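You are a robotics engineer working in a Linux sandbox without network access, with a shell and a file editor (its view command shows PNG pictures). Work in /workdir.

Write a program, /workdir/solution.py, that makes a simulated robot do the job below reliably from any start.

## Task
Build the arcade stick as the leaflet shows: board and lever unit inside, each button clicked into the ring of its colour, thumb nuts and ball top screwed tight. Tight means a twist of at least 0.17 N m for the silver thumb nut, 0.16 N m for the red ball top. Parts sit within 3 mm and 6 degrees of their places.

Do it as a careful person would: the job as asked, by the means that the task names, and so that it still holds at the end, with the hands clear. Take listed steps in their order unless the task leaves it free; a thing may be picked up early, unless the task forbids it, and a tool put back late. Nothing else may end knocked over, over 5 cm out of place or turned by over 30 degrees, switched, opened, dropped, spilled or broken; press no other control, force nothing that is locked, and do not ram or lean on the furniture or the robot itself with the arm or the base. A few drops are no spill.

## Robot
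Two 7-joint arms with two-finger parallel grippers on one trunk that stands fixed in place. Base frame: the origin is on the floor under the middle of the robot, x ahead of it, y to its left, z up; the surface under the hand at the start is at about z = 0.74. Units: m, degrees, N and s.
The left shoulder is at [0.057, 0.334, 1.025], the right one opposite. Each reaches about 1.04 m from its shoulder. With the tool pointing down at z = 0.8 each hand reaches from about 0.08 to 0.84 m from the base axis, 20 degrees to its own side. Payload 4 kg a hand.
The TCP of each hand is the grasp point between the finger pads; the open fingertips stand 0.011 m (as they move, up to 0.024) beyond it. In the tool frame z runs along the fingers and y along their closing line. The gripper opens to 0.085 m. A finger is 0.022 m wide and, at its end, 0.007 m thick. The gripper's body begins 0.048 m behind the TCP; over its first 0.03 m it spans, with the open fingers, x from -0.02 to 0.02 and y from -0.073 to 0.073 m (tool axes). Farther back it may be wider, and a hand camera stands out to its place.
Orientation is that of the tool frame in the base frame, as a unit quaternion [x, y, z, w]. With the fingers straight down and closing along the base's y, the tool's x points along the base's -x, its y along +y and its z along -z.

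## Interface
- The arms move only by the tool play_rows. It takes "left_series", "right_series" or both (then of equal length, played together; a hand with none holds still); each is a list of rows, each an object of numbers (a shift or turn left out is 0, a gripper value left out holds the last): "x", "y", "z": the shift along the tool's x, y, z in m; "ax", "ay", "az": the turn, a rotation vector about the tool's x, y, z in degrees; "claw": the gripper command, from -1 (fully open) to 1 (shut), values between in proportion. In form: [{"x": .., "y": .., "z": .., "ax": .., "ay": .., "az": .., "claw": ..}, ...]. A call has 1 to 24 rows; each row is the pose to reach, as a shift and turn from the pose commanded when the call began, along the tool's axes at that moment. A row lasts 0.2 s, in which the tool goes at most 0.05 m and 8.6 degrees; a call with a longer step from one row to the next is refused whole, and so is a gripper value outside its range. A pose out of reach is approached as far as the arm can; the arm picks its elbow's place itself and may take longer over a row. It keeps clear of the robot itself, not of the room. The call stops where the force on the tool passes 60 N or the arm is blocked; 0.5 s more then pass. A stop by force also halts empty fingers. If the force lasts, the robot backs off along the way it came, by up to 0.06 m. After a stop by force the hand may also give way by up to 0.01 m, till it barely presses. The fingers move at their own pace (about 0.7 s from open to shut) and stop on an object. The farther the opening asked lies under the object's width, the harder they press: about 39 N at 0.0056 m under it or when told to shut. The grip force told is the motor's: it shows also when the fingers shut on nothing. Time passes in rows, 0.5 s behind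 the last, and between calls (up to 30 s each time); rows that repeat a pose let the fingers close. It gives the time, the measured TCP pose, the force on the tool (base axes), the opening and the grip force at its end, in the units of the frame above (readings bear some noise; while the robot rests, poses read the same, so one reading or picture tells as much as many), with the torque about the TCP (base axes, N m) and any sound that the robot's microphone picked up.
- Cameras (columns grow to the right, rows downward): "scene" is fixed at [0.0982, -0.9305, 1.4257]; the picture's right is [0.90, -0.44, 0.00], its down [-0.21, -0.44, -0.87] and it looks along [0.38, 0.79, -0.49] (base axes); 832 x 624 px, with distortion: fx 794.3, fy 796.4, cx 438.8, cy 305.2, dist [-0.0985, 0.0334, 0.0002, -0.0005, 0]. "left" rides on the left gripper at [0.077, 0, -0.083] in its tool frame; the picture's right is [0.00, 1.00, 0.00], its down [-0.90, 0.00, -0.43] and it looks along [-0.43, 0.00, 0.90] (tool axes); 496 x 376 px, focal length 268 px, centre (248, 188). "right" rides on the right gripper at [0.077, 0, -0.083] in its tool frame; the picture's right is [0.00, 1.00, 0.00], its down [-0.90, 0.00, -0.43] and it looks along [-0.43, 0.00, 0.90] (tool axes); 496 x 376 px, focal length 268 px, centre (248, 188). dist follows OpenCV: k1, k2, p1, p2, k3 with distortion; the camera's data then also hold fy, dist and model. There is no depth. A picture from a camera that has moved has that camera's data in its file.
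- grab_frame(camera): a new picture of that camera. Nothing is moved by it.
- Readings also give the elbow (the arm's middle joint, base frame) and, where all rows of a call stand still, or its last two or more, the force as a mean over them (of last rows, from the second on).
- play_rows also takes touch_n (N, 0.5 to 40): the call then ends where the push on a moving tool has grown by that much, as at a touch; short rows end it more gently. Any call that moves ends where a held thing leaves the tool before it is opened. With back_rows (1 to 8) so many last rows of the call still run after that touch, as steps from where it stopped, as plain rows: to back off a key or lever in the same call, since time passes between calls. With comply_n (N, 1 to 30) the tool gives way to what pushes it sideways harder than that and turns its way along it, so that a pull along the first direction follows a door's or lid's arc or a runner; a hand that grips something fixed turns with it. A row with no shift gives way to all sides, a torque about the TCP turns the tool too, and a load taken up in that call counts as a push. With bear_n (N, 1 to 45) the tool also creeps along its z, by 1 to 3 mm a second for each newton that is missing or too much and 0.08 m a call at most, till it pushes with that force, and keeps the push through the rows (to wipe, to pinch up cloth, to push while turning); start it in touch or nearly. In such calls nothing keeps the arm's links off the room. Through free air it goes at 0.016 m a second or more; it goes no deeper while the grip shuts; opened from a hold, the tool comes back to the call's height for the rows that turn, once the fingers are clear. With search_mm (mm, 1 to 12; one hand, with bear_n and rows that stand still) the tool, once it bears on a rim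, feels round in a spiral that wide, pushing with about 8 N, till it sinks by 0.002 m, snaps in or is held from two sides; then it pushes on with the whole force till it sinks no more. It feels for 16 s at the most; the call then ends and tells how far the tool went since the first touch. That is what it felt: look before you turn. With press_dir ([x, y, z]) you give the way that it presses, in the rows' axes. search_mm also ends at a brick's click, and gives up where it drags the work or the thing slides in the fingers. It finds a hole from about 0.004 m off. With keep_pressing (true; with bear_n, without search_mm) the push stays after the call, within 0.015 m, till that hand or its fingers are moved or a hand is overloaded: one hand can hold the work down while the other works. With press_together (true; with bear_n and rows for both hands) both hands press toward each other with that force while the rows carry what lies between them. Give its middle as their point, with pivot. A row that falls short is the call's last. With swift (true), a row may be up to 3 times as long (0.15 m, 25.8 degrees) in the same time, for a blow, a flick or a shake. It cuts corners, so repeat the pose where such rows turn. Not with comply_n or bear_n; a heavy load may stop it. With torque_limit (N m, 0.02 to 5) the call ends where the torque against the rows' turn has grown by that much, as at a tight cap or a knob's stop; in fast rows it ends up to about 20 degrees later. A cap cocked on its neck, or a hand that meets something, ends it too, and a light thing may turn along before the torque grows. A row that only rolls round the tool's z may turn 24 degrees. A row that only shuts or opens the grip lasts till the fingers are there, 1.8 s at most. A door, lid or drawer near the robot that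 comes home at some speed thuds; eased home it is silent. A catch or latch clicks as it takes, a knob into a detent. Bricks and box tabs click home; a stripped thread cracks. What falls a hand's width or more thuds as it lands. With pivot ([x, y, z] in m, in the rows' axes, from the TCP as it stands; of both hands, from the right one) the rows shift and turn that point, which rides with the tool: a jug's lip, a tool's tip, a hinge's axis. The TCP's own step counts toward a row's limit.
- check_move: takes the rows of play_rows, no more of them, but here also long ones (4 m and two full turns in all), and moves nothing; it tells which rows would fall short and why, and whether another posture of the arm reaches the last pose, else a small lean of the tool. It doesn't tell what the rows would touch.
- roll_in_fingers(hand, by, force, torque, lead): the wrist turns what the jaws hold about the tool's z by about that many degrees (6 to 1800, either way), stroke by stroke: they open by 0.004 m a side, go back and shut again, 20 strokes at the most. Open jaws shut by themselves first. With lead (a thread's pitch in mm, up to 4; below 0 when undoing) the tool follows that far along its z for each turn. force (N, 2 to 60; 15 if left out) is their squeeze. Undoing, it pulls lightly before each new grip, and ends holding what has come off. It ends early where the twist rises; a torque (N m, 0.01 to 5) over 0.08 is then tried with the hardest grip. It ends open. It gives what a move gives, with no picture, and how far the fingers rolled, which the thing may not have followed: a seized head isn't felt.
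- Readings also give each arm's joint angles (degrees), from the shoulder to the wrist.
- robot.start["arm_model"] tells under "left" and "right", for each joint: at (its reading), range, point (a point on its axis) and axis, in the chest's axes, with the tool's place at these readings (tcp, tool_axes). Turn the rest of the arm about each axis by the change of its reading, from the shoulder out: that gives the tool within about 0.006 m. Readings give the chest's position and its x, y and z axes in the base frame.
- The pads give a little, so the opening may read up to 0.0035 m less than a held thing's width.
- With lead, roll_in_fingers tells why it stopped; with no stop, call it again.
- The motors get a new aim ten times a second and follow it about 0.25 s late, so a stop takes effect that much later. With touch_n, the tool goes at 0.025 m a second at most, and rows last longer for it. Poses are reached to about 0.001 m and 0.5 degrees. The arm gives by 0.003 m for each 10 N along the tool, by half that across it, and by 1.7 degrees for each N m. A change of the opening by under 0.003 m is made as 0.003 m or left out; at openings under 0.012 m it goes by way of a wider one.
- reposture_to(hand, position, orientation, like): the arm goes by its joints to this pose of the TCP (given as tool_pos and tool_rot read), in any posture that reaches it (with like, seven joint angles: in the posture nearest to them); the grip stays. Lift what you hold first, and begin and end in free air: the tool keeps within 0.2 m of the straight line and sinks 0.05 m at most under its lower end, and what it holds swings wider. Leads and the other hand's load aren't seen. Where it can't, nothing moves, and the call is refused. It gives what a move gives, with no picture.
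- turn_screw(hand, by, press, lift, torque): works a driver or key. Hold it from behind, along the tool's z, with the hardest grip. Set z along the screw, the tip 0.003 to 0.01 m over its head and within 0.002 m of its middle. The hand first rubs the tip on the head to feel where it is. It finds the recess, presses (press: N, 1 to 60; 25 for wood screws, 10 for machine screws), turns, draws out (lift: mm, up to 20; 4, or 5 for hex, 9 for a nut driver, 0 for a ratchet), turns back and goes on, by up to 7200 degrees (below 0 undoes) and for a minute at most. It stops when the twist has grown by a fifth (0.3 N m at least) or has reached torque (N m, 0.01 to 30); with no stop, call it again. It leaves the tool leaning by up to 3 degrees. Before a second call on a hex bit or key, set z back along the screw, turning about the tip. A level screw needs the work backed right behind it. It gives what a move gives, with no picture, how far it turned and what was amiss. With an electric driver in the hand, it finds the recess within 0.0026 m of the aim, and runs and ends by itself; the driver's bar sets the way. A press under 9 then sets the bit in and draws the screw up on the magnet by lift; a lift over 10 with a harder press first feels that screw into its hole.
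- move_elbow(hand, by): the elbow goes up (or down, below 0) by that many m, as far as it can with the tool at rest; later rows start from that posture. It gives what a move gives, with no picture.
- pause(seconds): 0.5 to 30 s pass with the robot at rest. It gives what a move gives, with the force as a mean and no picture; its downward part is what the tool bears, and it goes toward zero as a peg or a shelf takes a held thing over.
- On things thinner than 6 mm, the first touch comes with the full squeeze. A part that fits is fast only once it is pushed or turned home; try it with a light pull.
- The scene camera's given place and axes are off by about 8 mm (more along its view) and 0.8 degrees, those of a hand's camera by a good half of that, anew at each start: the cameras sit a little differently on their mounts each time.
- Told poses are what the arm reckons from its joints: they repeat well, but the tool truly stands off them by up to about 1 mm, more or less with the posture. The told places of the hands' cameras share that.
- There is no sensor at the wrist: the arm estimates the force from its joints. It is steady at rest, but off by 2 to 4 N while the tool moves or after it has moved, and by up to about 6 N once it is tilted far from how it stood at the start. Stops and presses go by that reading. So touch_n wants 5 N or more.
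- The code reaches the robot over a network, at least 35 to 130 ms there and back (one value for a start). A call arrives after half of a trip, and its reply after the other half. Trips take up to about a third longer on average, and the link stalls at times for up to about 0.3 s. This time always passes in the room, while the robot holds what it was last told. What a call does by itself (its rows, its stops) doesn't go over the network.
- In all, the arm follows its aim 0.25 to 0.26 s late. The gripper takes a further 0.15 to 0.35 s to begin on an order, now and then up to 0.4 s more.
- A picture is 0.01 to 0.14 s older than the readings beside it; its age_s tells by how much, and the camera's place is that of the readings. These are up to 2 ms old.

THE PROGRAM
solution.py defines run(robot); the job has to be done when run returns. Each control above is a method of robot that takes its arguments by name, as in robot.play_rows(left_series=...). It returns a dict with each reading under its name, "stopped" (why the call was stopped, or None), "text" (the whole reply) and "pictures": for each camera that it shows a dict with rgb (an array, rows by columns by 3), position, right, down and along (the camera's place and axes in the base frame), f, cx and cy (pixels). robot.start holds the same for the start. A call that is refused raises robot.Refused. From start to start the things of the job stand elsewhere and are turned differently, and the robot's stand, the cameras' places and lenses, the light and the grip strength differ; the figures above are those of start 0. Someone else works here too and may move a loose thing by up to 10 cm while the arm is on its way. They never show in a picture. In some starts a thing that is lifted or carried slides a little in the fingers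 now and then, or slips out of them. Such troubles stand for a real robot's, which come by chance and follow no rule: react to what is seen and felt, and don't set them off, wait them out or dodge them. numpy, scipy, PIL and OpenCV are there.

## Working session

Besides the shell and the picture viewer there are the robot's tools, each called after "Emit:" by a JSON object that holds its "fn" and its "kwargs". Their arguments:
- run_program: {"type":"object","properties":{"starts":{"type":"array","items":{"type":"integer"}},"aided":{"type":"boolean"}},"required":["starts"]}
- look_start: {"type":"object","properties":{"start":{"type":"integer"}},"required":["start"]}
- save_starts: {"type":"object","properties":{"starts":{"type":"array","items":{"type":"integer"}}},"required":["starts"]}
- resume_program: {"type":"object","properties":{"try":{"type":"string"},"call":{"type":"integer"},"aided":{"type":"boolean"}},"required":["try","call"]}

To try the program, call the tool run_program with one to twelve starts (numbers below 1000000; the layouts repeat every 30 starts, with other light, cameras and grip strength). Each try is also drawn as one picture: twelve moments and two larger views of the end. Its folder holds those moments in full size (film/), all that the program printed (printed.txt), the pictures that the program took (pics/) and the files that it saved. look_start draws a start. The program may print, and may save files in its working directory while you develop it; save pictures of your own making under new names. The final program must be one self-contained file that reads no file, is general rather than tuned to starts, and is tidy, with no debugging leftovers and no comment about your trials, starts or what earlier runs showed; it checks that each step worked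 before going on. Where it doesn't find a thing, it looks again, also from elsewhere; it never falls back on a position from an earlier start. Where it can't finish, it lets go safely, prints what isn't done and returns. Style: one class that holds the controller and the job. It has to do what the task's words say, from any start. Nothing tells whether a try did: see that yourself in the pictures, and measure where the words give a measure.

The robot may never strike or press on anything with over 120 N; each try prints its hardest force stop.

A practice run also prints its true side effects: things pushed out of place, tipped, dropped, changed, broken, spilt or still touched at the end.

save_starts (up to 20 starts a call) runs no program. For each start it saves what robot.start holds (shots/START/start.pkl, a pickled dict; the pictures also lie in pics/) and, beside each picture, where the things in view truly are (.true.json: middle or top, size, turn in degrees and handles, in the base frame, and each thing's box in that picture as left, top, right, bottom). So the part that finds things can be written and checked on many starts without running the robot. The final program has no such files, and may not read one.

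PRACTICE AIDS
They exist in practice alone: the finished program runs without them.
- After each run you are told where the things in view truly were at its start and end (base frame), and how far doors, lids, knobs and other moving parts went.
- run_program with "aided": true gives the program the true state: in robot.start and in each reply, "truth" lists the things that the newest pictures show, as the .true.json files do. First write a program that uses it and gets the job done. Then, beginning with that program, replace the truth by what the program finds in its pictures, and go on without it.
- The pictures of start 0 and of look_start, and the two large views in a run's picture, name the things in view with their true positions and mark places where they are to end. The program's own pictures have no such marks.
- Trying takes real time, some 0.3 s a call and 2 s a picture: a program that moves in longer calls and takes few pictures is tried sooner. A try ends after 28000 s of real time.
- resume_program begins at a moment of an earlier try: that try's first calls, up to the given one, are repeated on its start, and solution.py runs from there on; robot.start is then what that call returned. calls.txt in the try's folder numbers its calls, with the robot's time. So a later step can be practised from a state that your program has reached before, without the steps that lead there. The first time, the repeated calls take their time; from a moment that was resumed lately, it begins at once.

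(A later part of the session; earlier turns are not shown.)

```bash
cd /workdir && cat src/parts/c_class.py | sed -n 1,420p
```

```text
# ---------------------------------------------------------------------------- the controller and the job


class Builder:
    """Works with one hand at a time. Whatever goes wrong raises RuntimeError, and the step is tried again."""

    def __init__(self, robot):
        self.robot, self.readings = robot, dict(robot.start)
        self.hand = "left"
        self.aim = self.tool()
        self.mount = dict.fromkeys(SHOULDER, np.eye(4))
        self.table_tone = dict.fromkeys(SHOULDER, np.zeros(3))
        self.things = []
        self.table_top = self.workplace = self.held = self.sought = None
        self.heard_snap, self.knocks = False, 0

    # ------------------------------------------------------------------------ moving

    def reading(self, name):
        return np.array(self.readings[f"{self.hand}_{name}"])

    def tool(self):
        return frame(1000 * self.reading("tool_pos"), Rotation.from_quat(self.reading("tool_rot")).as_matrix())

    def opening(self):
        return 1000 * self.reading("gripper_width")

    def twist(self):
        return self.reading("ft_torque")[2]

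    def play(self, steps, opening=None, **options):
        """Plays steps, each a shift and a turn from the present aim, and tells whether the last was reached."""
        claw = {} if opening is None else {"claw": float(np.clip(1 - 2 * opening / FULL_OPENING, -1, 1))}
        rows = [dict(zip(("x", "y", "z", "ax", "ay", "az"), step), **claw)
                for step in np.divide(steps, (1000, 1000, 1000, 1, 1, 1)).tolist()]
        self.readings.update(self.robot.play_rows(**{f"{self.hand}_series": rows}, **options))
        self.heard_snap |= "snap" in self.readings["text"]
        self.aim = self.aim @ frame(steps[-1][:3], turn(steps[-1][3:]))
        miss = inv(self.aim) @ self.tool()
        reached = not self.readings["stopped"] and norm(origin(miss)) < 12 and norm(turn_of(miss)) < 4
        if not reached or "bear_n" in options:
            self.aim = self.tool()
        if self.held and self.opening() < self.held.grip.width - 4:
            part, self.held = self.held.part, None
            self.miss(part, "slipped out of the fingers")
        return reached

    def follow(self, poses, opening=None, **options):
        for first in range(0, len(poses), 21):
            steps = [inv(self.aim) @ pose for pose in poses[first:first + 21]]
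            if not self.play([(*origin(step), *turn_of(step)) for step in steps], opening, **options):
                return False
        return True

    def line(self, start, goal, step):
        """Poses along a straight way, on which the wrist rolls the way round that its joint allows."""
        joint = self.reading("joint angles")[6] * (1 if self.hand == "right" else -1)
        roll = winding(self.hand, goal) - joint - wrap(winding(self.hand, start) - joint)
        roll += wrap(yaw_of(goal) - yaw_of(start) - roll)
        lean = turn_of(inv(upright((0, 0, 0), roll) @ start) @ goal)
        shift = origin(goal) - origin(start)
        count = 1 + int(max(norm(shift) / step, np.hypot(roll, norm(lean)) / 8.2))
        return [frame(origin(start) + share * shift, turn([0, 0, share * roll]) @ start[:3, :3] @ turn(share * lean))
                for share in np.arange(1, count + 1) / count]

    def move(self, goal, step=30, **options):
        return self.follow(self.line(self.aim, goal, step), **options)

    def rise(self, height):
        self.move(within_reach(self.hand, raised(self.aim, height)))

    def travel(self, goal, opening=None):
        """Goes up as far as the hand and its load need to clear everything, then across, then down."""
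        goal = within_reach(self.hand, goal)
        points = surroundings(hand_faces(self.opening()) + finger_faces(opening or 0))[0]
        if self.held:
            outline = np.vstack(self.held.part.shape.solids) * (1, 1, 0)
            points = np.vstack([points, placed(self.held.pose, surroundings([outline])[0])])
        relief, height = self.relief(), max(self.aim[2, 3], goal[2, 3])
        for pose in [self.aim, *self.line(self.aim, goal, MARGIN)]:
            under = placed(pose, points)
            ground = np.maximum(on_map(relief, under), TABLE + 35)
            height = max(height, pose[2, 3] + MARGIN + (ground - under[:, 2]).max())
        if height > self.aim[2, 3] + 3:
            self.rise(height - self.aim[2, 3])
        drop = height - goal[2, 3]
        above, *down = [within_reach(self.hand, raised(goal, up)) for up in np.linspace(drop, 0, int(drop / 30) + 2)]
        across = [within_reach(self.hand, pose) for pose in self.line(self.aim, above, 38)]
        if not self.follow(across + down + [goal], opening):
            self.knocks += bool(self.readings["stopped"])
            raise (RuntimeError if self.knocks < 2 else LookupError)(f"the {self.hand} hand was held up on its way")
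        miss = inv(self.aim) @ self.tool()
        self.aim = self.aim @ frame(0.3 * origin(miss), turn(0.3 * turn_of(miss)))

    def set_fingers(self, opening):
        self.play([(0,) * 6], opening)

    def roll(self, angle, pitch=0.0, **options):
        """Rolls the wrist, clockwise seen from above, and follows a thread of that pitch."""
        shares = np.linspace(0, 1, int(abs(angle) / 24) + 2)[1:]
        return self.play(np.outer(shares, (0, 0, pitch * angle / 360, 0, 0, angle)), **options)

    def straighten_arm(self, place):
        """Takes the arm back to the posture that it began in, then the hand over a place."""
        position, orientation, like = (self.robot.start[f"{self.hand}_{name}"]
                                       for name in ("tool_pos", "tool_rot", "joint angles"))
        self.travel(unwound(self.hand, frame(1000 * np.array(position))), FULL_OPENING)
        self.readings.update(self.robot.reposture_to(hand=self.hand, position=position, orientation=orientation,
                                                     like=like))
        self.aim = self.tool()
        self.travel(unwound(self.hand, frame((*place[:2, 3], TABLE + 230))))

    def switch_to(self, hand):
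        self.hand = hand
        self.aim = self.tool()

    def use(self, hand):
        if hand != self.hand:
            self.travel(PARKED[self.hand])
            self.switch_to(hand)

    # ------------------------------------------------------------------------ looking

    def look(self):
        self.readings.update(self.robot.grab_frame(camera=self.hand))
        picture = self.readings["pictures"][self.hand]
        axes = Rotation.from_matrix(np.transpose([picture[axis] for axis in ("right", "down", "along")])).as_matrix()
        return self.calibrated(SimpleNamespace(
            rgb=picture["rgb"], image=cv2.GaussianBlur(picture["rgb"].astype(np.float32), (0, 0), 0.7),
            told=frame(1000 * np.array(picture["position"]), axes), focal=picture["f"],
            centre=np.array([picture["cx"], picture["cy"]]) - 0.5, tool=self.tool(), opening=self.opening()))

    def calibrated(self, view):
        """The view with the camera's true place, the colours, and the pixels that the hand leaves clear."""
        view = changed(view, camera=view.told @ self.mount[self.hand],
                       masks=colour_masks(view.rgb, self.table_tone[self.hand]))
        clear = np.zeros(view.rgb.shape[:2], np.uint8)
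        clear[1:-43, 1:-1] = 1
        for face in finger_faces(view.opening):
            fill(clear, project(view, placed(view.tool, np.vstack([face, face - (0, 0, 30)]))), 0)
        return changed(view, clear=cv2.erode(clear, np.ones((7, 7), np.uint8)))

    def look_from(self, poses):
        views = []
        for pose in poses:
            self.travel(pose, FULL_OPENING)
            views.append(self.look())
        return views

    def look_around(self, place, height):
        """Views of a place from three sides."""
        above = within_reach(self.hand, pointing_down((*place[:2, 3], TABLE + height), 0))
        return self.look_from([unwound(self.hand, above, roll) for roll in (-100, 0, 100)])

    def survey(self, hand, roll=0):
        self.use(hand)
        return self.look_from([pose @ upright((0, 0, 0), roll if hand == "right" else -roll) for pose in SURVEY[hand]])

    def known(self, kind):
        return next((each for each in self.things if each.kind == kind), None)

    def loose(self, *kinds):
        return [each for each in self.things if each.kind in kinds and not each.fitted]

    def wanted(self, kind):
        """How many parts of that kind are still to be fitted."""
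        return sum(step[0] == kind for step in LEAFLET) - sum(each.kind == kind and each.fitted for each in self.things)

    def lacking(self, kind):
        return sum(part.quality > 0 for part in self.loose(kind)) < self.wanted(kind)

    def base(self):
        """The thing by which the assembly is located: the case, or the panel once it covers the case."""
        panel = self.known("panel")
        return panel if panel.fitted else self.known("case")

    def relief(self, part=None):
        """The map of heights without the part that is held or to be taken."""
        part = self.held.part if self.held else part
        return relief_of([each for each in self.things if each is not part])

    def update(self, moved, pose):
        """Notes a thing's pose; what is fitted together moves together."""
        change = pose @ inv(moved.pose)
        for each in self.things:
            if each is moved or each.fitted and moved.fitted:
                each.pose = change @ each.pose

    def miss(self, part, how):
        """Gives up on where a thing is, so that it is looked for again."""
        part.quality, self.sought = 0, part.kind
        if part.kind in ROUND:
            self.things = [each for each in self.things if each is not part]
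        raise RuntimeError(f"the {part.kind} {how}")

    def note_large(self, views):
        for kind in ("panel", "case", "board", "lever"):
            known = self.known(kind)
            if known and known.quality:
                continue
            fitted = known and known.fitted
            others = [each for each in self.things if each is not known and not (fitted and each.fitted)]
            foot = known.pose[2, 3] if fitted else TABLE + MODELS[kind].foot
            fit = find_large([without(view, others) for view in views], kind, foot)
            if fit and known:
                self.update(known, fit.pose)
                known.quality = fit.support
            elif fit:
                self.things.append(thing(kind, fit.pose, fit.support))

    def note_round(self, view):
        """Brings the loose round parts up to date, and returns those that the view shows."""
        shown, others = [], [each for each in self.things if each.fallen or each.kind not in (*ROUND, "spool")]
        for part in find_round(without(view, others)):
            rival = next((other for other in self.loose(*ROUND) if overlap(part, other)), None)
            if not rival:
                self.things.append(part)
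            elif rival.kind == part.kind:
                rival.pose, rival.quality = part.pose, min(rival.quality + part.quality, 1.5)
            elif rival.quality > part.quality:
                rival.quality -= part.quality
            else:
                vars(rival).update(vars(part))
            shown.append(rival or part)
        return shown

    def note_fallen(self, kind, views):
        """Looks for a lost part that may lie any way and on anything, and examines the likeliest spots from close."""
        part = kind not in ROUND and self.known(kind) or thing(kind, frame())
        shape, relief = part.shape, self.relief(part)
        others = self.loose("board", "lever", "leaflet") + [each for each in self.things if each.kind in ROUND]
        others = [each for each in others if each is not part]
        views = [confined(without(view, others), self.table_top) for view in views]
        fits = [fit_fallen(views, shape, spot, relief) for spot in likely_spots(views, shape, relief)]
        for pose in [fit.pose for fit in sorted(fits, key=evidence, reverse=True)[:3] if evidence(fit) > 0]:
            views = [without(view, others) for view in self.look_around(pose, pose[2, 3] - TABLE + 110)]
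            fit = fit_fallen(views, shape, pose, relief)
            if fit.seen > 90 and fit.support > 0.68:
                part.pose, part.fallen = settled(views, shape, fit, relief)
                part.quality = 2
                self.things = [each for each in self.things if each is not part] + [part]
                return

    def take_stock(self, views):
        if self.lacking(self.sought):
            self.note_fallen(self.sought, views)
        self.note_large(views)
        for view in views:
            self.note_round(view)

    def find(self, kind):
        """The next loose part of that kind; where none is known, both hands search the table from other sides."""
        searches = [(hand, roll) for roll in (0, 170, 85) for hand in ("left", "right")]
        while not any(part.quality for part in self.loose(kind)):
            if not searches:
                raise LookupError(f"no {kind} is to be seen")
            self.sought = kind
            self.take_stock(self.survey(*searches.pop(0)))
        surest = sorted(self.loose(kind), key=lambda part: -part.quality)[:self.wanted(kind)]
        return min(surest, key=lambda part: (not part.fallen, apart(part.pose, SHOULDER["left"])))

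    def confirm(self, each, view, freedom):
        """Corrects a thing's pose from a close view."""
        small = each.kind in ROUND
        fit = fit_edges([view], each.shape, each.pose, freedom, self.relief(each if small or each.fallen else None),
                        NEAR if small else FAR)
        if fit.seen < 15 or fit.support < (0.4 if small else 0.5):
            self.miss(each, "is not where it was")
        self.update(each, fit.pose)

    def measure_hold(self):
        """Finds how the part sits in the fingers, and returns the view."""
        held, view = self.held, self.look()
        freedom, reaches = ((2, 2, 0, 0, 0, 0), NEAR) if held.part.kind in ROUND else ((2, 1, 1, 1, 3, 1), MIDDLING)
        fit = fit_edges([changed(view, camera=inv(view.tool) @ view.camera)], held.part.shape, held.pose, freedom,
                        None, reaches)
        if fit.support < 0.4:
            raise RuntimeError(f"the {held.part.kind} sits askew in the fingers")
        held.pose = fit.pose
        return view

    def check_hold(self):
        """Follows a large part that has slid in the fingers; a round part has to sit as it did. Returns the view."""
        held, before = self.held, self.held.pose
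        view = self.measure_hold()
        if held.part.kind in ROUND:
            if apart(held.pose, before) > 1.5:
                raise RuntimeError(f"the {held.part.kind} slid in the fingers")
            held.pose = (held.pose + before) / 2
        return view

    # ------------------------------------------------------------------------ handling

    def choose(self, hand, options, part):
        """Of options with a tool pose, an opening and a cost, the workable one that leaves the hand most room."""
        relief, hands, scored = self.relief(part), {}, []
        for option in options:
            tool = option.tool
            if not workable(hand, tool) or abs(tool[2, 1]) > 0.6:
                continue
            if option.opening not in hands:
                hands[option.opening] = surroundings(hand_faces(option.opening))
            points, gaps = hands[option.opening]
            points = placed(tool, points)
            touched = gaps[on_map(relief, points) > points[:, 2]]
            room = touched.min(initial=MARGIN)
            effort = (max(stretch(hand, raised(tool, 30)) - EASY_REACH, 0) / 5 + 30 * abs(tool[2, 1])
                      + abs(winding(hand, tool) - winding(hand, self.aim)) / 150)
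            if room > 0:
                scored.append((room - len(touched) / 200 - effort - option.cost, option))
        return max(scored, key=lambda pair: pair[0], default=(0, None))[1]

    def grasp_for(self, hand, part, leans, grips=None):
        """The best way to take a part, or None; leans are those of the hand against the part, best first."""
        small, grips = part.kind in ROUND, grips or part.shape.grips
        narrow = [changed(grip, opening=(grip.opening + grip.width) / 2, cost=grip.cost + 6) for grip in grips]
        floor = on_map(relief_of([self.known("panel")]), origin(part.pose)) if small and part.fallen else TABLE
        options = [SimpleNamespace(tool=gripping(part.pose, grip, yaw, lean, floor), opening=grip.opening,
                                   cost=grip.cost + 2.5 * rank, grip=grip, lean=lean)
                   for grip in grips + narrow * part.fallen for rank, lean in enumerate(leans)
                   for yaw in range(0, 360, 10 if small else 360)]
        return self.choose(hand, options, part)

    def close_on(self, part, grip):
        self.set_fingers(0)
        if abs(self.opening() - grip.width) > 3:
            self.set_fingers(grip.opening)
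            self.miss(part, "did not come between the fingers as it should")

    def take_hold(self, part, leans, grips=None):
        """Looks at the part from high and from close above, then closes the fingers on it."""
        kind = part.kind
        for height in (100, 35):
            grasp = self.grasp_for(self.hand, part, leans, grips)
            if not grasp:
                raise RuntimeError(f"there is no room to take the {kind}")
            self.travel(backed_off(grasp.tool, height), grasp.opening)
            view, relative = self.look(), inv(part.pose) @ grasp.tool
            if kind in ROUND and height == 100 and not part.fallen:
                part.quality = 0
                if not any(each is part for each in self.note_round(view)):
                    self.miss(part, "is not where it was")
                if part.kind != kind:
                    raise RuntimeError(f"what seemed a {kind} is a {part.kind}")
            else:
                self.confirm(part, view, (4, 4, 0, 0, 0, 0 if kind in ROUND else 2))
        tool = part.pose @ relative
        self.move(within_reach(self.hand, backed_off(tool, 28)))
        if not self.move(tool, 5, touch_n=8):
            self.miss(part, "could not be reached, as the fingers met something")
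        self.close_on(part, grasp.grip)
        self.held = SimpleNamespace(part=part, grip=grasp.grip, lean=grasp.lean, pose=inv(self.tool()) @ part.pose)
        if kind in ROUND and on_map(self.relief(), placed(tool, (44, 0, -30))) > part.pose[2, 3] + 30:
            self.rise(45)
        self.measure_hold()
        if kind != "panel" and not self.known("panel").fitted and part.pose[2, 3] < TABLE + REST_HEIGHT:
            self.draw_out()

    def draw_out(self):
        """Draws the held part along the table by the shortest way, till nothing overhangs it."""
        part = self.held.part
        outline = placed(part.pose, edges(part.shape.solids[0])[:, :3])
        if on_map(room_in(relief_of([self.known("panel")]) == TABLE), outline).min() < 5:
            room = room_in(self.relief() == TABLE)
            shifts = np.vstack([circle(length, 2) for length in range(5, 80, 5)])
            shift = max(shifts, key=lambda shift: min(on_map(room, outline + shift).min(), 8))
            self.move(shifted(self.aim, shift), 5, touch_n=8)
            part.pose = shifted(part.pose, shift * (1, 1, 0))

    def let_go(self, pose):
        held, self.held = self.held, None
        self.update(held.part, pose)
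        self.set_fingers(held.grip.opening - 5)
        self.rise(40)

    def placing(self, place):
        """The turn and lift over a place with which the hand has room to let go of its part there, or None."""
        options = [SimpleNamespace(tool=place @ spin @ inv(self.held.pose), opening=self.held.grip.opening - 5,
                                   cost=3 * spin[2, 3], spin=spin)
                   for yaw in range(0, 360, self.held.part.shape.symmetry or 10)
                   for spin in (upright((0, 0, lift), yaw) for lift in (0, 2, 4))]
        return self.choose(self.hand, options, self.held.part)

    def set_down(self, places):
        """Sets the held part down at the first of these places that leaves the hand room."""
        for place in places:
            option = self.placing(raised(place, 1))
            if option:
                place = place @ upright((0, 0, 0), yaw_of(option.spin))
                tool = place @ inv(self.held.pose)
                self.travel(raised(tool, 40))
                self.move(raised(tool, 0.7), 5, touch_n=7)
                return self.let_go(place)
        raise RuntimeError(f"there is no room to set the {self.held.part.kind} down")

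    def free_spots(self, near):
        """Roomy places on the table, best first, that both the left hand and the hand at work reach with ease."""
        taken = np.maximum(self.relief(), relief_of([thing("case", self.workplace)])) > TABLE
        spots = block(*(MAP_CORNER[k] + np.arange(0, MAP_SIZE[k], 5) for k in (0, 1)), [TABLE])
        room = on_map(room_in(self.table_top & ~taken), spots) - size_of(self.held.part.shape)
        score = np.minimum(room, 38) - norm(spots - origin(near), axis=1) / 30 - 1000 * (room < 10)
        for hand in ("left", self.hand):
            score -= np.maximum(norm((spots - origin(SHOULDER[hand]))[:, :2], axis=1) + 15 - EASY_REACH, 0)
        return [frame(spot) for spot in spots[np.argsort(-score)[:3000:30]]]

    def set_aside(self):
        """Sets the held part down on a free spot; a toppled one is tipped up as far as the hand can lean."""
        held, part = self.held, self.held.part
        if toppled(part):
            tool = pointing_down((0, 0, 0), 0, 0 if held.grip.roll else np.clip(held.lean, -30, 60))
            hull = placed(tool @ held.pose, np.vstack([part.shape.hull, (0, 0, 0)]))
            held.pose = inv(tool) @ frame((*hull.mean(axis=0)[:2], hull[:, 2].min()))
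        self.set_down(self.free_spots(part.pose))
        if abs(lean_of(self.aim)) > 20:
            self.straighten_arm(part.pose)
        if part.fallen:
            self.miss(part, "had fallen and was set down anew")
```

```bash
cd /workdir && cat src/parts/c_class.py | sed -n 420,800p
```

```text
    def put_back(self):
        part = self.held.part
        if part.fallen and part.kind != "panel":
            self.set_aside()
        else:
            self.set_down([part.pose])

    def bring_over(self, part):
        """Moves a round part to a free spot with the nearer hand; one that lies hemmed in is taken by its ends."""
        self.use(min(SHOULDER, key=lambda hand: apart(part.pose, SHOULDER[hand])))
        length, any_lean = part.shape.hull[:, 2].max(), sorted(range(-165, 195, 5), key=lambda lean: abs(lean - 15))
        if not toppled(part):
            self.take_hold(part, range(0, 36, 5))
        elif self.grasp_for(self.hand, part, any_lean):
            self.take_hold(part, any_lean)
        else:
            self.take_hold(part, [90], [grip(length - 1, length / 2, 5, roll=90)])
        self.set_aside()

    def turn_over(self, board):
        """Passes a board that lies upside down from the left hand to the right, which sets it down right way up."""
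        grips = [grip(45, 6, 4, x, yaw=yaw) for x in (-14, 14, -28, 28) for yaw in (0, 180)]
        self.use("left")
        self.take_hold(board, [180], grips)
        self.travel(pointing_down((480, 50, 960), 90))
        self.travel(pointing_down((480, 0, 960), 90, 90))
        self.measure_hold()
        first, self.held = self.held, None
        board.pose = self.tool() @ first.pose
        second = grip(45, 6, 4, -14 * np.sign(first.grip.point[0]), yaw=first.grip.yaw + 180)
        tool = gripping(board.pose, second)
        self.switch_to("right")
        self.travel(tool @ frame((0, 0, -80)), second.opening)
        self.move(tool, 10)
        self.set_fingers(0)
        self.switch_to("left")
        self.set_fingers(second.opening)
        self.move(self.aim @ frame((0, 0, -150)))
        self.straighten_arm(PARKED["left"])
        self.use("right")
        self.held = changed(first, grip=second, pose=inv(self.tool()) @ board.pose)
        self.set_down([spot @ upright((0, 0, 0), yaw) for spot in self.free_spots(board.pose) for yaw in (0, 90, 180)])
        board.fallen = False
        self.straighten_arm(PARKED["right"])

    def slide_panel(self, shift, grip):
        """Slides the panel by its holes, and the case along with it once it is on."""
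        panel = self.known("panel")
        self.use("left")
        self.take_hold(panel, [0], [grip])
        self.move(shifted(self.aim, shift * (1, 1, 0)), 4)
        self.let_go(shifted(panel.pose, (origin(self.tool() @ self.held.pose) - origin(panel.pose)) * (1, 1, 0)))
        self.travel(raised(self.aim, 60), FULL_OPENING)
        self.confirm(panel, self.look(), (5, 5, 0, 0, 0, 3))

    def uncover(self, part):
        """Slides the panel along its rest, away from a part that it overhangs."""
        rest, panel = self.known("rest").pose, self.find("panel")
        end = np.sign(origin(inv(rest) @ part.pose)[0])
        self.slide_panel(placed(rest, (-55 * end, 0, 0)) - origin(panel.pose), panel.shape.grips[1])
        self.take_stock(self.look_around(rest @ frame((130 * end, 0, 0)), 150))

    def fetch(self, kind):
        part = self.find(kind)
        leans = range(0, part.shape.lean + 1, 5)
        if toppled(part) or kind in ROUND and not self.grasp_for("left", part, leans):
            self.bring_over(part)
        elif tilt_of(part.pose) > 90:
            self.turn_over(part)
        self.use("left")
        self.take_hold(part, leans)
        return part

    # ------------------------------------------------------------------------ fitting

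    def ease_in(self, tool, depth, sway):
        """Lowers the held part to the tool pose; that depth before it, a spiral feels for the entry."""
        self.move(raised(tool, depth + 15))
        if not self.move(raised(tool, depth - 1), 4, touch_n=8):
            return False
        count = int(18 * sway)
        spiral = [shifted(tool, placed(upright((0, 0, depth - 1 - 1.5 * k / count), 57 * k),
                                       (sway * np.sin(np.pi * k / count), 0, 0))) for k in range(1, count + 1)]
        self.follow(spiral, touch_n=7)
        return self.move(raised(self.aim, tool[2, 3] - self.aim[2, 3]), 3, touch_n=7)

    def pull_clear(self, depth):
        """Draws the held part out with a light pull; a part that has caught in its place is left there."""
        start = self.aim
        clear = self.move(raised(start, depth + 5), 5, touch_n=10)
        if not clear:
            self.move(start, 3, touch_n=7)
        return clear

    def insert(self, carrier, offset):
        """Brings the held part into its place on the carrier, down to where it can be let go or screwed."""
        held, shape = self.held, self.held.part.shape
        option = self.placing(carrier.pose @ raised(frame(offset), shape.release))
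        if not option:
            raise RuntimeError(f"there is no room to fit the {held.part.kind}")
        place = raised(frame(offset), shape.release) @ option.spin
        depth = shape.entry - shape.release - option.spin[2, 3]
        for aside in [(0, 0, 0), *circle(0.8, 0, count=4)[[0, 2, 1, 3]]]:
            self.travel(raised(carrier.pose @ place @ inv(held.pose), depth + 42))
            view = self.check_hold()
            if held.part.kind != "panel":
                view = without(view, [changed(held.part, pose=view.tool @ held.pose)])
                self.confirm(self.base(), view, (2, 2, 0.3, 0, 0, 0.5))
            reached = self.ease_in(shifted(carrier.pose @ place @ inv(held.pose), aside), depth, shape.sway)
            if held.part.kind not in ROUND:
                self.measure_hold()
            outline = placed(inv(carrier.pose @ place) @ self.tool() @ held.pose, shape.solids[0] * (1, 1, 0))
            if outline[:, 2].max() < (depth - 2 if reached else 2) or not self.pull_clear(depth):
                return
        self.miss(self.base(), f"does not take the {held.part.kind}")

    def check_seat(self, part, seat):
        """Looks whether a part that was let go lies in its seat."""
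        self.travel(raised(self.aim, 40), FULL_OPENING)
        view = self.look()
        fit = fit_edges([view], part.shape, seat, (2, 2, 2, 3, 3, 2), self.relief(), FAR)
        error = inv(seat) @ fit.pose
        if fit.support < 0.5:
            self.miss(part, "is not in its seat")
        if norm(origin(error)) > 2.5 or norm(turn_of(error)) > 2.5:
            part.pose, part.fallen = fit.pose, True
            raise RuntimeError(f"the {part.kind} is not down in its seat")
        part.pose = upright((*fit.pose[:2, 3], seat[2, 3]), yaw_of(fit.pose))

    def place(self, kind, carrier, offset):
        """Fetches a part and fits it; a threaded one that has caught on its stud already is only screwed on."""
        self.heard_snap = False
        part = self.fetch(kind)
        if not part.shape.pitch or apart(part.pose, carrier.pose @ frame(offset)) > 2:
            self.insert(carrier, offset)
        seat = upright(placed(carrier.pose, offset), yaw_of(self.aim @ self.held.pose))
        if part.shape.pitch:
            part.pose, self.held = seat, None
            self.screw_tight(part)
        else:
            self.let_go(seat)
        if kind not in ROUND:
            self.check_seat(part, seat)
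        part.fitted, part.fallen = True, False
        return part

    def screw_tight(self, part):
        """Turns the part down stroke by stroke till it binds, then on in small steps till the twist is ample."""
        grip, pitch = part.shape.grips[0], part.shape.pitch
        slack, idle, sunk = grip.width + 8, [], 0.0
        for _ in range(24):
            before = winding(self.hand, self.aim)
            free = self.roll(before + 155, pitch, torque_limit=0.35)
            sunk += (before - winding(self.hand, self.aim)) * pitch / 360
            seated = not free and sunk > LEAST_THREAD
            self.set_fingers(slack)
            idle.append(self.twist())
            self.roll(-min(155 - winding(self.hand, self.aim), 110 if seated else 360))
            idle.append(self.twist())
            self.close_on(part, grip)
            surplus = 0
            for _ in range(12 if seated else 0):
                self.roll(8)
                surplus = max(0, surplus + self.twist() - np.mean(idle) - TIGHT)
                if surplus > 0.45:
                    self.set_fingers(slack)
                    self.rise(40)
                    return
        raise LookupError(f"the {part.kind} does not get tight")

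    def click_in(self, button):
        """Presses the button with the shut fingers till it is heard to snap home."""
        over = pointing_down(placed(button.pose, (0, 0, 34 + tip_reach(0))), yaw_of(self.aim))
        for force in (35, 45, 45):
            self.travel(over, 0)
            self.play([(0,) * 6] * 8, bear_n=force)
            self.move(raised(over, 20))
            if self.heard_snap:
                return
        raise LookupError(f"the {button.kind} does not click in")

    def draw_case_near(self):
        """Slides the case to the workplace, where every stud is in reach, after clearing the way."""
        case = self.known("case")
        way = apart(case.pose, self.workplace)
        if way < 8:
            return
        for part in self.loose(*ROUND):
            now, then = (norm(np.maximum(abs(origin(inv(pose) @ part.pose))[:2] - (140, 95), 0))
                         for pose in (case.pose, self.workplace))
            if then < min(now, 28) and part.kind != "washer":
                self.bring_over(part)
        self.slide_panel((origin(self.workplace) - origin(case.pose)) * (way + 5) / way, MODELS["panel"].grips[0])

    # ------------------------------------------------------------------------ the job

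    def calibrate(self, hand):
        """Surveys the hand's side of the table, and learns from it the colour cast and the place of its camera."""
        views = self.survey(hand)
        self.table_tone[hand], self.mount[hand] = table_tone_of(views), mount_from_pads(views)
        return [self.calibrated(view) for view in views]

    def calibrate_on_panel(self, views):
        """Finds the panel, and from three views of it how the left camera is turned on its mount."""
        shape = MODELS["panel"]
        for roll in (170, 85, 0):
            for _, pose in match_patches(views, shape, TABLE + shape.foot, 0.2)[:1]:
                views = views + self.look_around(pose, 125)
                fit = fit_edges(views, shape, pose, (5, 5, 0, 0, 0, 2), None, (12, 8, *MIDDLING), (2, 2, 2, 1, 1, 1))
                if fit.support > 0.8:
                    self.mount["left"] = self.mount["left"] @ fit.mount
                    self.things += [thing("panel", fit.pose, fit.support), thing("rest", raised(fit.pose, -shape.foot))]
                    return [self.calibrated(view) for view in views]
            views = self.survey("left", roll)
        raise LookupError("no panel is to be seen")

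    def get_bearings(self):
        right = self.calibrate("right")
        left = self.calibrate_on_panel(self.calibrate("left"))
        self.note_large(left)
        for roll in (170, 85):
            if not self.known("case"):
                self.note_large(self.survey("left", roll))
        case = self.known("case")
        if not case:
            raise LookupError("no case is to be seen")
        views = [without(view, self.things) for view in right + left]
        matches = match_patches(views, MODELS["leaflet"], TABLE, 0.55, cell=5)
        self.things += [thing("leaflet", pose) for _, pose in matches if abs(yaw_of(pose)) < 45][:1]
        table = np.uint8((from_above(views, "table", TABLE, 1) > 0) | (self.relief() > TABLE))
        self.table_top = cv2.morphologyEx(cv2.medianBlur(table, 9), cv2.MORPH_CLOSE, np.ones((61, 61), np.uint8)) > 0
        for view in views:
            self.note_round(view)
        self.things.append(thing("spool", frame((*self.find("washer").pose[:2, 3], TABLE))))
        stud = max((case.pose @ frame((*stud, 0)) for stud in STUDS), key=lambda pose: apart(pose, SHOULDER["left"]))
        far = apart(stud, SHOULDER["left"])
        haul = max(0, min(far - 685, 45), far - 712)
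        self.workplace = shifted(case.pose, (origin(SHOULDER["left"]) - origin(stud)) * (1, 1, 0) * haul / far)

    def persist(self, action, *arguments):
        """Does an action; after trouble it puts back what is held, looks around and does it again."""
        scene = None
        for _ in range(10):
            try:
                if self.held:
                    self.put_back()
                if scene is not None:
                    self.take_stock(self.look_around(scene, 200))
                return action(*arguments)
            except RuntimeError as trouble:
                print(f"Trying again: {trouble}.")
                scene = self.tool()
        raise LookupError("the trouble does not pass")

    def do_step(self, kind, carrier, offset):
        if kind == "board":
            board = self.known("board")
            if not board or not self.grasp_for("left", board, [0]):
                self.persist(self.uncover, board or self.known("case"))
        part = self.persist(self.place, kind, self.known(carrier), offset)
        if kind.endswith("button"):
            self.persist(self.click_in, part)
        elif kind == "panel":
            self.persist(self.draw_case_near)

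    def withdraw(self):
        """Puts back what is held, or else lowers it where it is; then lets go and takes the hand clear."""
        with suppress(RuntimeError, LookupError, self.robot.Refused):
            if self.held:
                self.put_back()
        with suppress(RuntimeError, LookupError, self.robot.Refused):
            if self.held:
                self.move(raised(self.aim, TABLE - self.aim[2, 3]), 5, touch_n=7)
                self.held = None
            self.set_fingers(self.opening() + 8)
            self.travel(PARKED[self.hand])

    def build(self):
        steps = list(LEAFLET)
        try:
            self.get_bearings()
            while steps:
                self.do_step(*steps[0])
                del steps[0]
            print("The arcade stick is built.")
        except (RuntimeError, LookupError, self.robot.Refused) as trouble:
            print(f"Stopped: {trouble}. Not done: {', '.join(step[0] for step in steps)}.")
        self.withdraw()


def run(robot):
    Builder(robot).build()
```

```bash
cd /workdir && cat src/parts/a_geometry.py
```

```text
"""Builds the arcade stick in the order of its leaflet.

The left hand does the assembly; the right hand brings over what the left cannot reach.
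Lengths are millimetres, angles degrees and poses 4 x 4 matrices in the base frame.
"""
from contextlib import suppress
from types import SimpleNamespace

import cv2
import numpy as np
from numpy.linalg import inv, norm
from scipy.spatial.transform import Rotation

# ---------------------------------------------------------------------------- geometry


def turn(vector):
    return Rotation.from_rotvec(vector, degrees=True).as_matrix()


def turn_of(matrix):
    return Rotation.from_matrix(matrix[:3, :3]).as_rotvec(degrees=True)


def frame(position=(0, 0, 0), rotation=np.eye(3)):
    pose = np.eye(4)
    pose[:3, :3], pose[:3, 3] = rotation, position
    return pose


def upright(position, yaw=0.0):
    return frame(position, turn([0, 0, yaw]))


def shifted(pose, shift):
    return frame(shift) @ pose


def raised(pose, height):
    return shifted(pose, (0, 0, height))


def turned(pose, vector, about):
    return frame(about, turn(vector)) @ shifted(pose, -np.asarray(about))


def pointing_down(position, yaw, lean=0.0):
    """A pose of the tool; lean lifts the side that carries the camera."""
    return frame(position, turn([0, 0, yaw]) @ turn([0, 180 + lean, 0]))


def origin(pose):
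    return pose[:3, 3].copy()


def yaw_of(pose):
    return np.degrees(np.arctan2(-pose[0, 1], pose[1, 1]))


def tilt_of(pose):
    return np.degrees(np.arccos(np.clip(pose[2, 2], -1, 1)))


def lean_of(tool):
    return np.degrees(np.arctan2(tool[2, 0], -tool[2, 2]))


def placed(pose, points):
    return np.asarray(points, float) @ pose[:3, :3].T + pose[:3, 3]


def apart(first, second):
    """Level distance between the origins of two poses."""
    return norm(first[:2, 3] - second[:2, 3])


def wrap(angle):
    return (angle + 180) % 360 - 180


def circle(radius, z, x=0.0, y=0.0, count=32):
    angles = np.arange(count) * 2 * np.pi / count
    return np.column_stack([x + radius * np.cos(angles), y + radius * np.sin(angles), np.full(count, z)])


def rectangle(length, width, z, x=0.0, y=0.0):
    corners = ((-1, -1), (1, -1), (1, 1), (-1, 1))
    return np.array([(x + i * length / 2, y + j * width / 2, z) for i, j in corners], float)


def edges(outline, inside=0, spacing=5.0):
    """Rows of point, tangent and polarity along an outline; inside is 1 if it is brighter, -1 if darker."""
    rows = []
    for start, end in zip(outline, np.roll(outline, -1, axis=0)):
        length = norm(end - start)
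        count = max(1, int(length / spacing))
        rows += [[*(start + (end - start) * (k + 0.5) / count), *(end - start) / length, inside] for k in range(count)]
    return np.array(rows)


def block(xs, ys, zs):
    return np.stack(np.meshgrid(xs, ys, zs), -1).reshape(-1, 3).astype(float)


def changed(record, **changes):
    return SimpleNamespace(**{**vars(record), **changes})


# ---------------------------------------------------------------------------- the robot

SHOULDER = {"left": frame((60, 330, 1025)), "right": frame((60, -330, 1025))}
PARKED = {"left": pointing_down((490, 720, 970), 120), "right": pointing_down((440, -440, 970), -140)}
SURVEY = {"left": [pointing_down((x, y, 970), yaw) for x, y, yaw in
                   ((490, 720, 120), (570, 560, 90), (570, 400, 90), (570, 240, 90), (570, 80, 90))],
          "right": [pointing_down((x, y, 970), -90) for x, y in ((620, 20), (640, -130), (620, -280))]}
EASY_REACH, FULL_REACH, WRIST_TO_TCP, FULL_OPENING = 700.0, 730.0, 310.0, 85.0
MARGIN = 12


def stretch(hand, tool):
    """Distance from the shoulder to the wrist."""
    return norm(placed(tool, (0, 0, -WRIST_TO_TCP)) - origin(SHOULDER[hand]))


def within_reach(hand, tool):
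    """The pose, drawn level toward the shoulder as far as it is out of reach."""
    inward = (origin(SHOULDER[hand]) - origin(tool)) * (1, 1, 0)
    while stretch(hand, tool) > FULL_REACH:
        tool = shifted(tool, inward / norm(inward))
    return tool


def winding(hand, tool):
    """How far the wrist is rolled from its middle, where the camera is on the side away from the shoulder."""
    x, y, _ = origin(tool) - origin(SHOULDER[hand])
    return wrap(yaw_of(tool) - np.degrees(np.arctan2(y, x)) - 180)


def unwound(hand, tool, roll=0):
    """The tool pointing down at the same place, with the wrist rolled that far from its middle."""
    return pointing_down(origin(tool), yaw_of(tool) - winding(hand, tool) + roll)


def workable(hand, tool):
    """Whether the arm can take a pose and rise from it; a hand that leans far has to point away from the shoulder."""
    far, wound, lean = stretch(hand, raised(tool, 30)), abs(winding(hand, tool)), lean_of(tool)
    return far <= FULL_REACH and (-34 < lean < 38 and wound <= 160 or 0 < lean < 64 and wound < 35 and far > 320)


def backed_off(tool, way):
    """The pose drawn upward between the planes of its finger pads."""
    up = np.array([0, 0, 1]) - tool[:3, 1] * tool[2, 1]
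    return shifted(tool, way * up / norm(up))


def tip_reach(opening):
    """How far the fingertips stand beyond the TCP."""
    return np.sqrt(58.0 ** 2 - (opening / 2 - 5) ** 2) - 33.7


def finger_faces(opening):
    """The lower faces of the stepped fingers in the tool frame."""
    return [rectangle(width, thickness, tip_reach(opening) - back, y=side * (opening + thickness) / 2)
            for side in (-1, 1) for width, thickness, back in ((22, 8, 0), (22, 18, 15), (40, 34, 38))]


def hand_faces(opening):
    return finger_faces(opening) + [rectangle(40, 100, -48), rectangle(64, 48, -66, 72), rectangle(84, 100, -78),
                                    rectangle(84, 84, -125), rectangle(84, 84, -175)]


def surroundings(faces):
    """Points on and around level rectangular faces, and how far beside its face each lies."""
    points, gaps = [], []
    for face in faces:
        low, high = face.min(axis=0), face.max(axis=0)
        points.append(block(*(np.arange(low[k] - MARGIN, high[k] + MARGIN + 1, 2) for k in (0, 1)), [low[2]]))
        gaps.append(norm(points[-1] - np.clip(points[-1], low, high), axis=1))
    return np.vstack(points), np.concatenate(gaps)


# ---------------------------------------------------------------------------- the things

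TABLE = 740.0
MAP_CORNER, MAP_SIZE = np.array([150.0, -650.0]), (950, 1700)
CASE_RIM, PANEL_TOP, REST_HEIGHT = 51.6, 5.0, 22.0
TIGHT = 0.2  # N m: what the task asks, and a reserve for the noise of the reading
LEAST_THREAD = 2.8  # a nut or ball that binds sooner is not down yet
ANY_TILT = (0, 40, 90, 180)
STUDS = [(-123, 78), (123, 78), (123, -78), (-123, -78)]
PEGS = [(7, 24), (7, 4), (89, 14)]
SHAFT = (-78, -8)
RINGS = [("white", -8, 68), ("white", 31, 68),
         ("red", -8, 6), ("yellow", 31, 20), ("green", 70, 20), ("blue", 109, 16),
         ("red", -8, -33), ("yellow", 31, -19), ("green", 70, -19), ("blue", 109, -23)]

# Each step names the part, the thing that it goes on and its place on that thing.
LEAFLET = ([("board", "case", (48, 14, 15)), ("lever", "case", (*SHAFT, 10.3)), ("panel", "case", (0, 0, CASE_RIM))]
           + [("nut", "panel", (*stud, PANEL_TOP + 0.4)) for stud in STUDS]
           + [(f"{colour} button", "panel", (x, y, PANEL_TOP - 20)) for colour, x, y in RINGS]
           + [("cover", "panel", (*SHAFT, 0)), ("washer", "cover", (0, 0, PANEL_TOP)), ("ball", "cover", (0, 0, 29))])


def grip(width, height, depth, x=0.0, y=0.0, yaw=0.0, slack=14.0, cost=0.0, roll=0.0):
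    """Where the pads hold a part, by what depth the fingertips pass that point, and how far they open for it."""
    return SimpleNamespace(width=width, point=(x, y, height), depth=depth, yaw=yaw, roll=roll, opening=width + slack,
                           cost=cost)


def model(solids, marks=(), undermarks=(), **details):
    """A thing in its own frame, whose origin is under its middle.

    Shape: solids are outlines filled downward. Loose, it stands foot above the table; fallen, it has one of its tilts.
    Looks: marks and undermarks are the edges on its top and its underside; the points of hull span its silhouette,
    whose polarity is inside. At the height face it shows patches (colour, sign, outlines, cut-outs), which repeat
    after the turn symmetry.
    Handling: it is taken by one of its grips, and lean is the most that the hand may lean to fit it. It meets its
    place at entry over the seat, is eased in with a sway that wide, and is let go or screwed from release.
    """
    marks, undermarks = (np.vstack([np.zeros((0, 7)), *rows]) for rows in (marks, undermarks))
    return changed(SimpleNamespace(solids=solids, marks=marks, undermarks=undermarks, foot=0, tilts=(0, 15), hull=None,
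                                   inside=0, face=0, symmetry=0, lean=0, sway=1.2, pitch=0), **details)


def round_model(colour, profile, cutouts=(), **details):
    radius = max(r for r, _ in profile)
    around = [circle(radius + 8, 0)], [circle(radius + 3, 0)]
    patches = 2 * [(colour, 1, [circle(0.85 * radius, 0)], cutouts)] + [(colour, -1, *around), ("table", 1, *around)]
    solids = [circle(r, z) for r, z in profile]
    return model(solids, radius=radius, patches=patches, hull=np.vstack(solids), **details)


def button_model(colour, rim):
    profile = [(rim - 4.3, 0), (rim - 2, 3.3), (rim, 20.5), (rim, 23), (rim - 4, 28.3), (5, 30)]
    return round_model(colour, profile, marks=[edges(circle(rim - 4, 28.3))], face=21,
                       undermarks=[edges(circle(*profile[0]))], tilts=ANY_TILT,
                       grips=[grip(2 * rim, 22, 6)], lean=20, entry=20, release=11, sway=0)


def pads_model(opening):
    """The outline of the two finger pads as the hand's own camera sees it, in the tool frame."""
    half, tip = opening / 2, tip_reach(opening)
    lines = np.array([[(-10.7, half, tip - 6), (-10.7, half, tip - 28)], [(6, half, tip), (-6, half, tip)],
                      [(10.45, half + 1, tip - 0.85), (10.45, half + 4, tip - 0.85)]])
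    rows = [[*point, *(end - start) / norm(end - start), -side]
            for side in (-1, 1) for start, end in lines * (1, side, 1) for point in np.linspace(start, end, 10)]
    return model([], undermarks=rows)


MODELS = {
    "case": model(
        [rectangle(280, 10, CASE_RIM, y=y) for y in (-90, 90)] + [rectangle(10, 190, CASE_RIM, x) for x in (-135, 135)]
        + [rectangle(280, 190, 10), rectangle(60, 60, 16, *SHAFT)] + [circle(2.5, 68, *stud) for stud in STUDS]
        + [rectangle(26, 26, CASE_RIM, *stud) for stud in STUDS],
        marks=[edges(rectangle(280, 190, CASE_RIM)), edges(rectangle(260, 170, CASE_RIM), -1)]
        + [edges(circle(5, 15, *peg), 1) for peg in PEGS],
        face=CASE_RIM, symmetry=180,
        patches=[("wood", 1, [rectangle(280, 190, 0)], [rectangle(260, 170, 0)]),
                 ("wood", -1, [rectangle(304, 214, 0)], [rectangle(284, 194, 0)]),
                 ("table", -1, [rectangle(240, 150, 0)], [])]),
    "panel": model(
        [rectangle(280, 190, PANEL_TOP)], foot=REST_HEIGHT,
        marks=[edges(circle((12 if colour == "white" else 15) + out, PANEL_TOP, x, y), inside)
               for colour, x, y in RINGS for out, inside in ((4, 1), (0, -1))]
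        + [edges(circle(35.6 + 0.9 * inside, PANEL_TOP, *SHAFT, 48), inside) for inside in (1, -1)],
        hull=block((-140, 140), (-95, 95), (0, PANEL_TOP)), inside=-1, face=PANEL_TOP, symmetry=360,
        patches=[(colour, 1, [circle(20, 0, x, y)], [circle(14, 0, x, y)]) for colour, x, y in RINGS[2:]]
        + [("purple", 1, [rectangle(280, 190, 0)], [rectangle(160, 95, 0, 50, -5)]),
           ("purple", -1, [rectangle(304, 214, 0)], [rectangle(284, 194, 0)])] * 2,
        grips=[grip(9, 2.5, depth, -8, -13.5, 180, 23, cost) for depth, cost in ((11.5, 0), (1, 20))],
        entry=16.4, release=1.5),
    "board": model(
        [rectangle(96, 45, 1.6)] + [rectangle(62, 8, 10.6, 1.2, y) for y in (-18.5, 18.5)],
        marks=[edges(rectangle(96, 45, 1.6), 0, 3)]
        + [edges(rectangle(62, 8, 10.6, 1.2, y), 0, 3) for y in (-18.5, 18.5)]
        + [edges(circle(2.2, 1.6, x - 48, y - 14, 12), 1) for x, y in PEGS],
        undermarks=[edges(rectangle(96, 45, 0), 0, 3)] + [edges(circle(2.2, 0, x - 48, y - 14, 12)) for x, y in PEGS],
        face=5.0, symmetry=360, tilts=(0, 20, 180),
        patches=[("green", 1, [rectangle(96, 45, 0)], [rectangle(64, 10, 0, 1.2, 18.5)]),
                 ("green", -1, [rectangle(112, 61, 0)], [rectangle(100, 49, 0)])] * 2
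        + [("pale", 1, [rectangle(62, 8, 0, 1.2, 18.5)], [])],
        grips=[grip(45, 6, 4, yaw=yaw) for yaw in (0, 180)]
        + [grip(8, 7, 3.5, *place, slack=9, cost=6 + abs(place[0]) / 9)
           for place in block((-18, 0, 18), (-18.5, 18.5), (0, 180))], entry=8, release=1),
    "lever": model(
        [rectangle(54, 84, 41.2), circle(4.5, 69), circle(3, 80)],
        marks=[edges(rectangle(54, 84, 41.2), 0, 3)]
        + [edges(circle(2.8, 41.2, x, y, 12), -1) for x in (-19, 19) for y in (-19, 19)],
        face=41.2, symmetry=180,
        patches=[("pale", 1, [rectangle(52, 82, 0)], []),
                 ("pale", -1, [rectangle(78, 108, 0)], [rectangle(58, 88, 0)])],
        grips=[grip(54, 36, 8, yaw=yaw) for yaw in (90, 270)], entry=5.7, release=0.7),
    **{f"{colour} button": button_model(colour, 16.5) for colour in ("red", "yellow", "green", "blue")},
    "white button": button_model("pale", 13.6),
    "nut": round_model("pale", [(12.5, 4), (12.5, 12.7)],
                       marks=[edges(circle(12.5, 12.7)), edges(circle(2.6, 12.7, count=16), -1)], face=12.7,
                       undermarks=[edges(circle(radius, z, count=count))
                                   for radius, z, count in ((12.5, 4, 24), (6, 0, 8), (2.6, 0, 16))],
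                       tilts=ANY_TILT, grips=[grip(25, 8.5, 4.5)], entry=11, release=4.5, pitch=0.8),
    "cover": round_model("dark", [(7, 0), (7, 28.6)], inside=-1, face=14, tilts=(0, 90),
                         grips=[grip(14, 22, 6)], lean=20, entry=27.7, release=2),
    "washer": round_model("dark", [(19, 0), (19, 2)], [circle(9, 0)], marks=[edges(circle(7.4, 2, count=16))],
                          foot=13, face=2, grips=[grip(38, 1, 3.5)], lean=35, entry=23.5, release=5, sway=2),
    "ball": round_model("red", [(17.1 * np.cos(angle), 15.9 + 17.1 * np.sin(angle))
                                for angle in np.radians(np.arange(-60, 81, 10))], face=16, tilts=[0],
                        grips=[grip(34.5, 16, 10)], entry=9.4, release=3.4, pitch=1.0),
    "spool": model([circle(20, 5), circle(10, 13), circle(6, 19)]),
    "rest": model([rectangle(14, 104, REST_HEIGHT, x) for x in (-70, 70)] + [rectangle(140, 14, 8)]),
    "leaflet": model([rectangle(10, 440, 1.45 * (x + 5), x) for x in range(5, 200, 10)], symmetry=360,
                     patches=[("table", -1, [rectangle(40, 400, 0, 24)], []),
                              ("pale", 1, [rectangle(12, 400, 0, 8)], []),
                              ("table", 1, [rectangle(16, 400, 0, -12)], []),
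                              ("table", 1, [rectangle(30, 30, 0, 10, y) for y in (-245, 245)], [])]),
}
ROUND = [kind for kind, shape in MODELS.items() if hasattr(shape, "radius")]


def thing(kind, pose, quality=0.0):
    return SimpleNamespace(kind=kind, shape=MODELS[kind], pose=pose, quality=quality, fitted=kind == "case",
                           fallen=False)


def toppled(part):
    return part.kind in ROUND and tilt_of(part.pose) > 20


def size_of(shape):
    return norm(np.vstack(shape.solids)[:, :2], axis=1).max()


def gripping(pose, grip, yaw=0, lean=0, floor=-np.inf):
    """The pose of the tool that holds a thing by a grip, with the fingertips no lower than the floor."""
    tool = (pose @ pointing_down(grip.point, grip.yaw + yaw, lean)
            @ upright((0, 0, grip.depth - tip_reach(grip.width)), grip.roll))
    return raised(tool, max(0, floor - 0.3 - placed(tool, np.vstack(finger_faces(grip.width)))[:, 2].min()))


def relief_of(things):
    """A map of the heights of the table with these things on it, one cell a millimetre."""
    relief = np.full(MAP_SIZE[::-1], TABLE, np.float32)
    outlines = [placed(each.pose, outline) for each in things for outline in each.shape.solids]
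    for outline in sorted(outlines, key=lambda outline: outline[:, 2].max()):
        fill(relief, outline[:, :2] - MAP_CORNER, outline[:, 2].max())
    return relief


def room_in(free):
    """For each cell of a map the distance to the nearest that is not free."""
    return cv2.distanceTransform(np.uint8(free), cv2.DIST_L2, 5)
```

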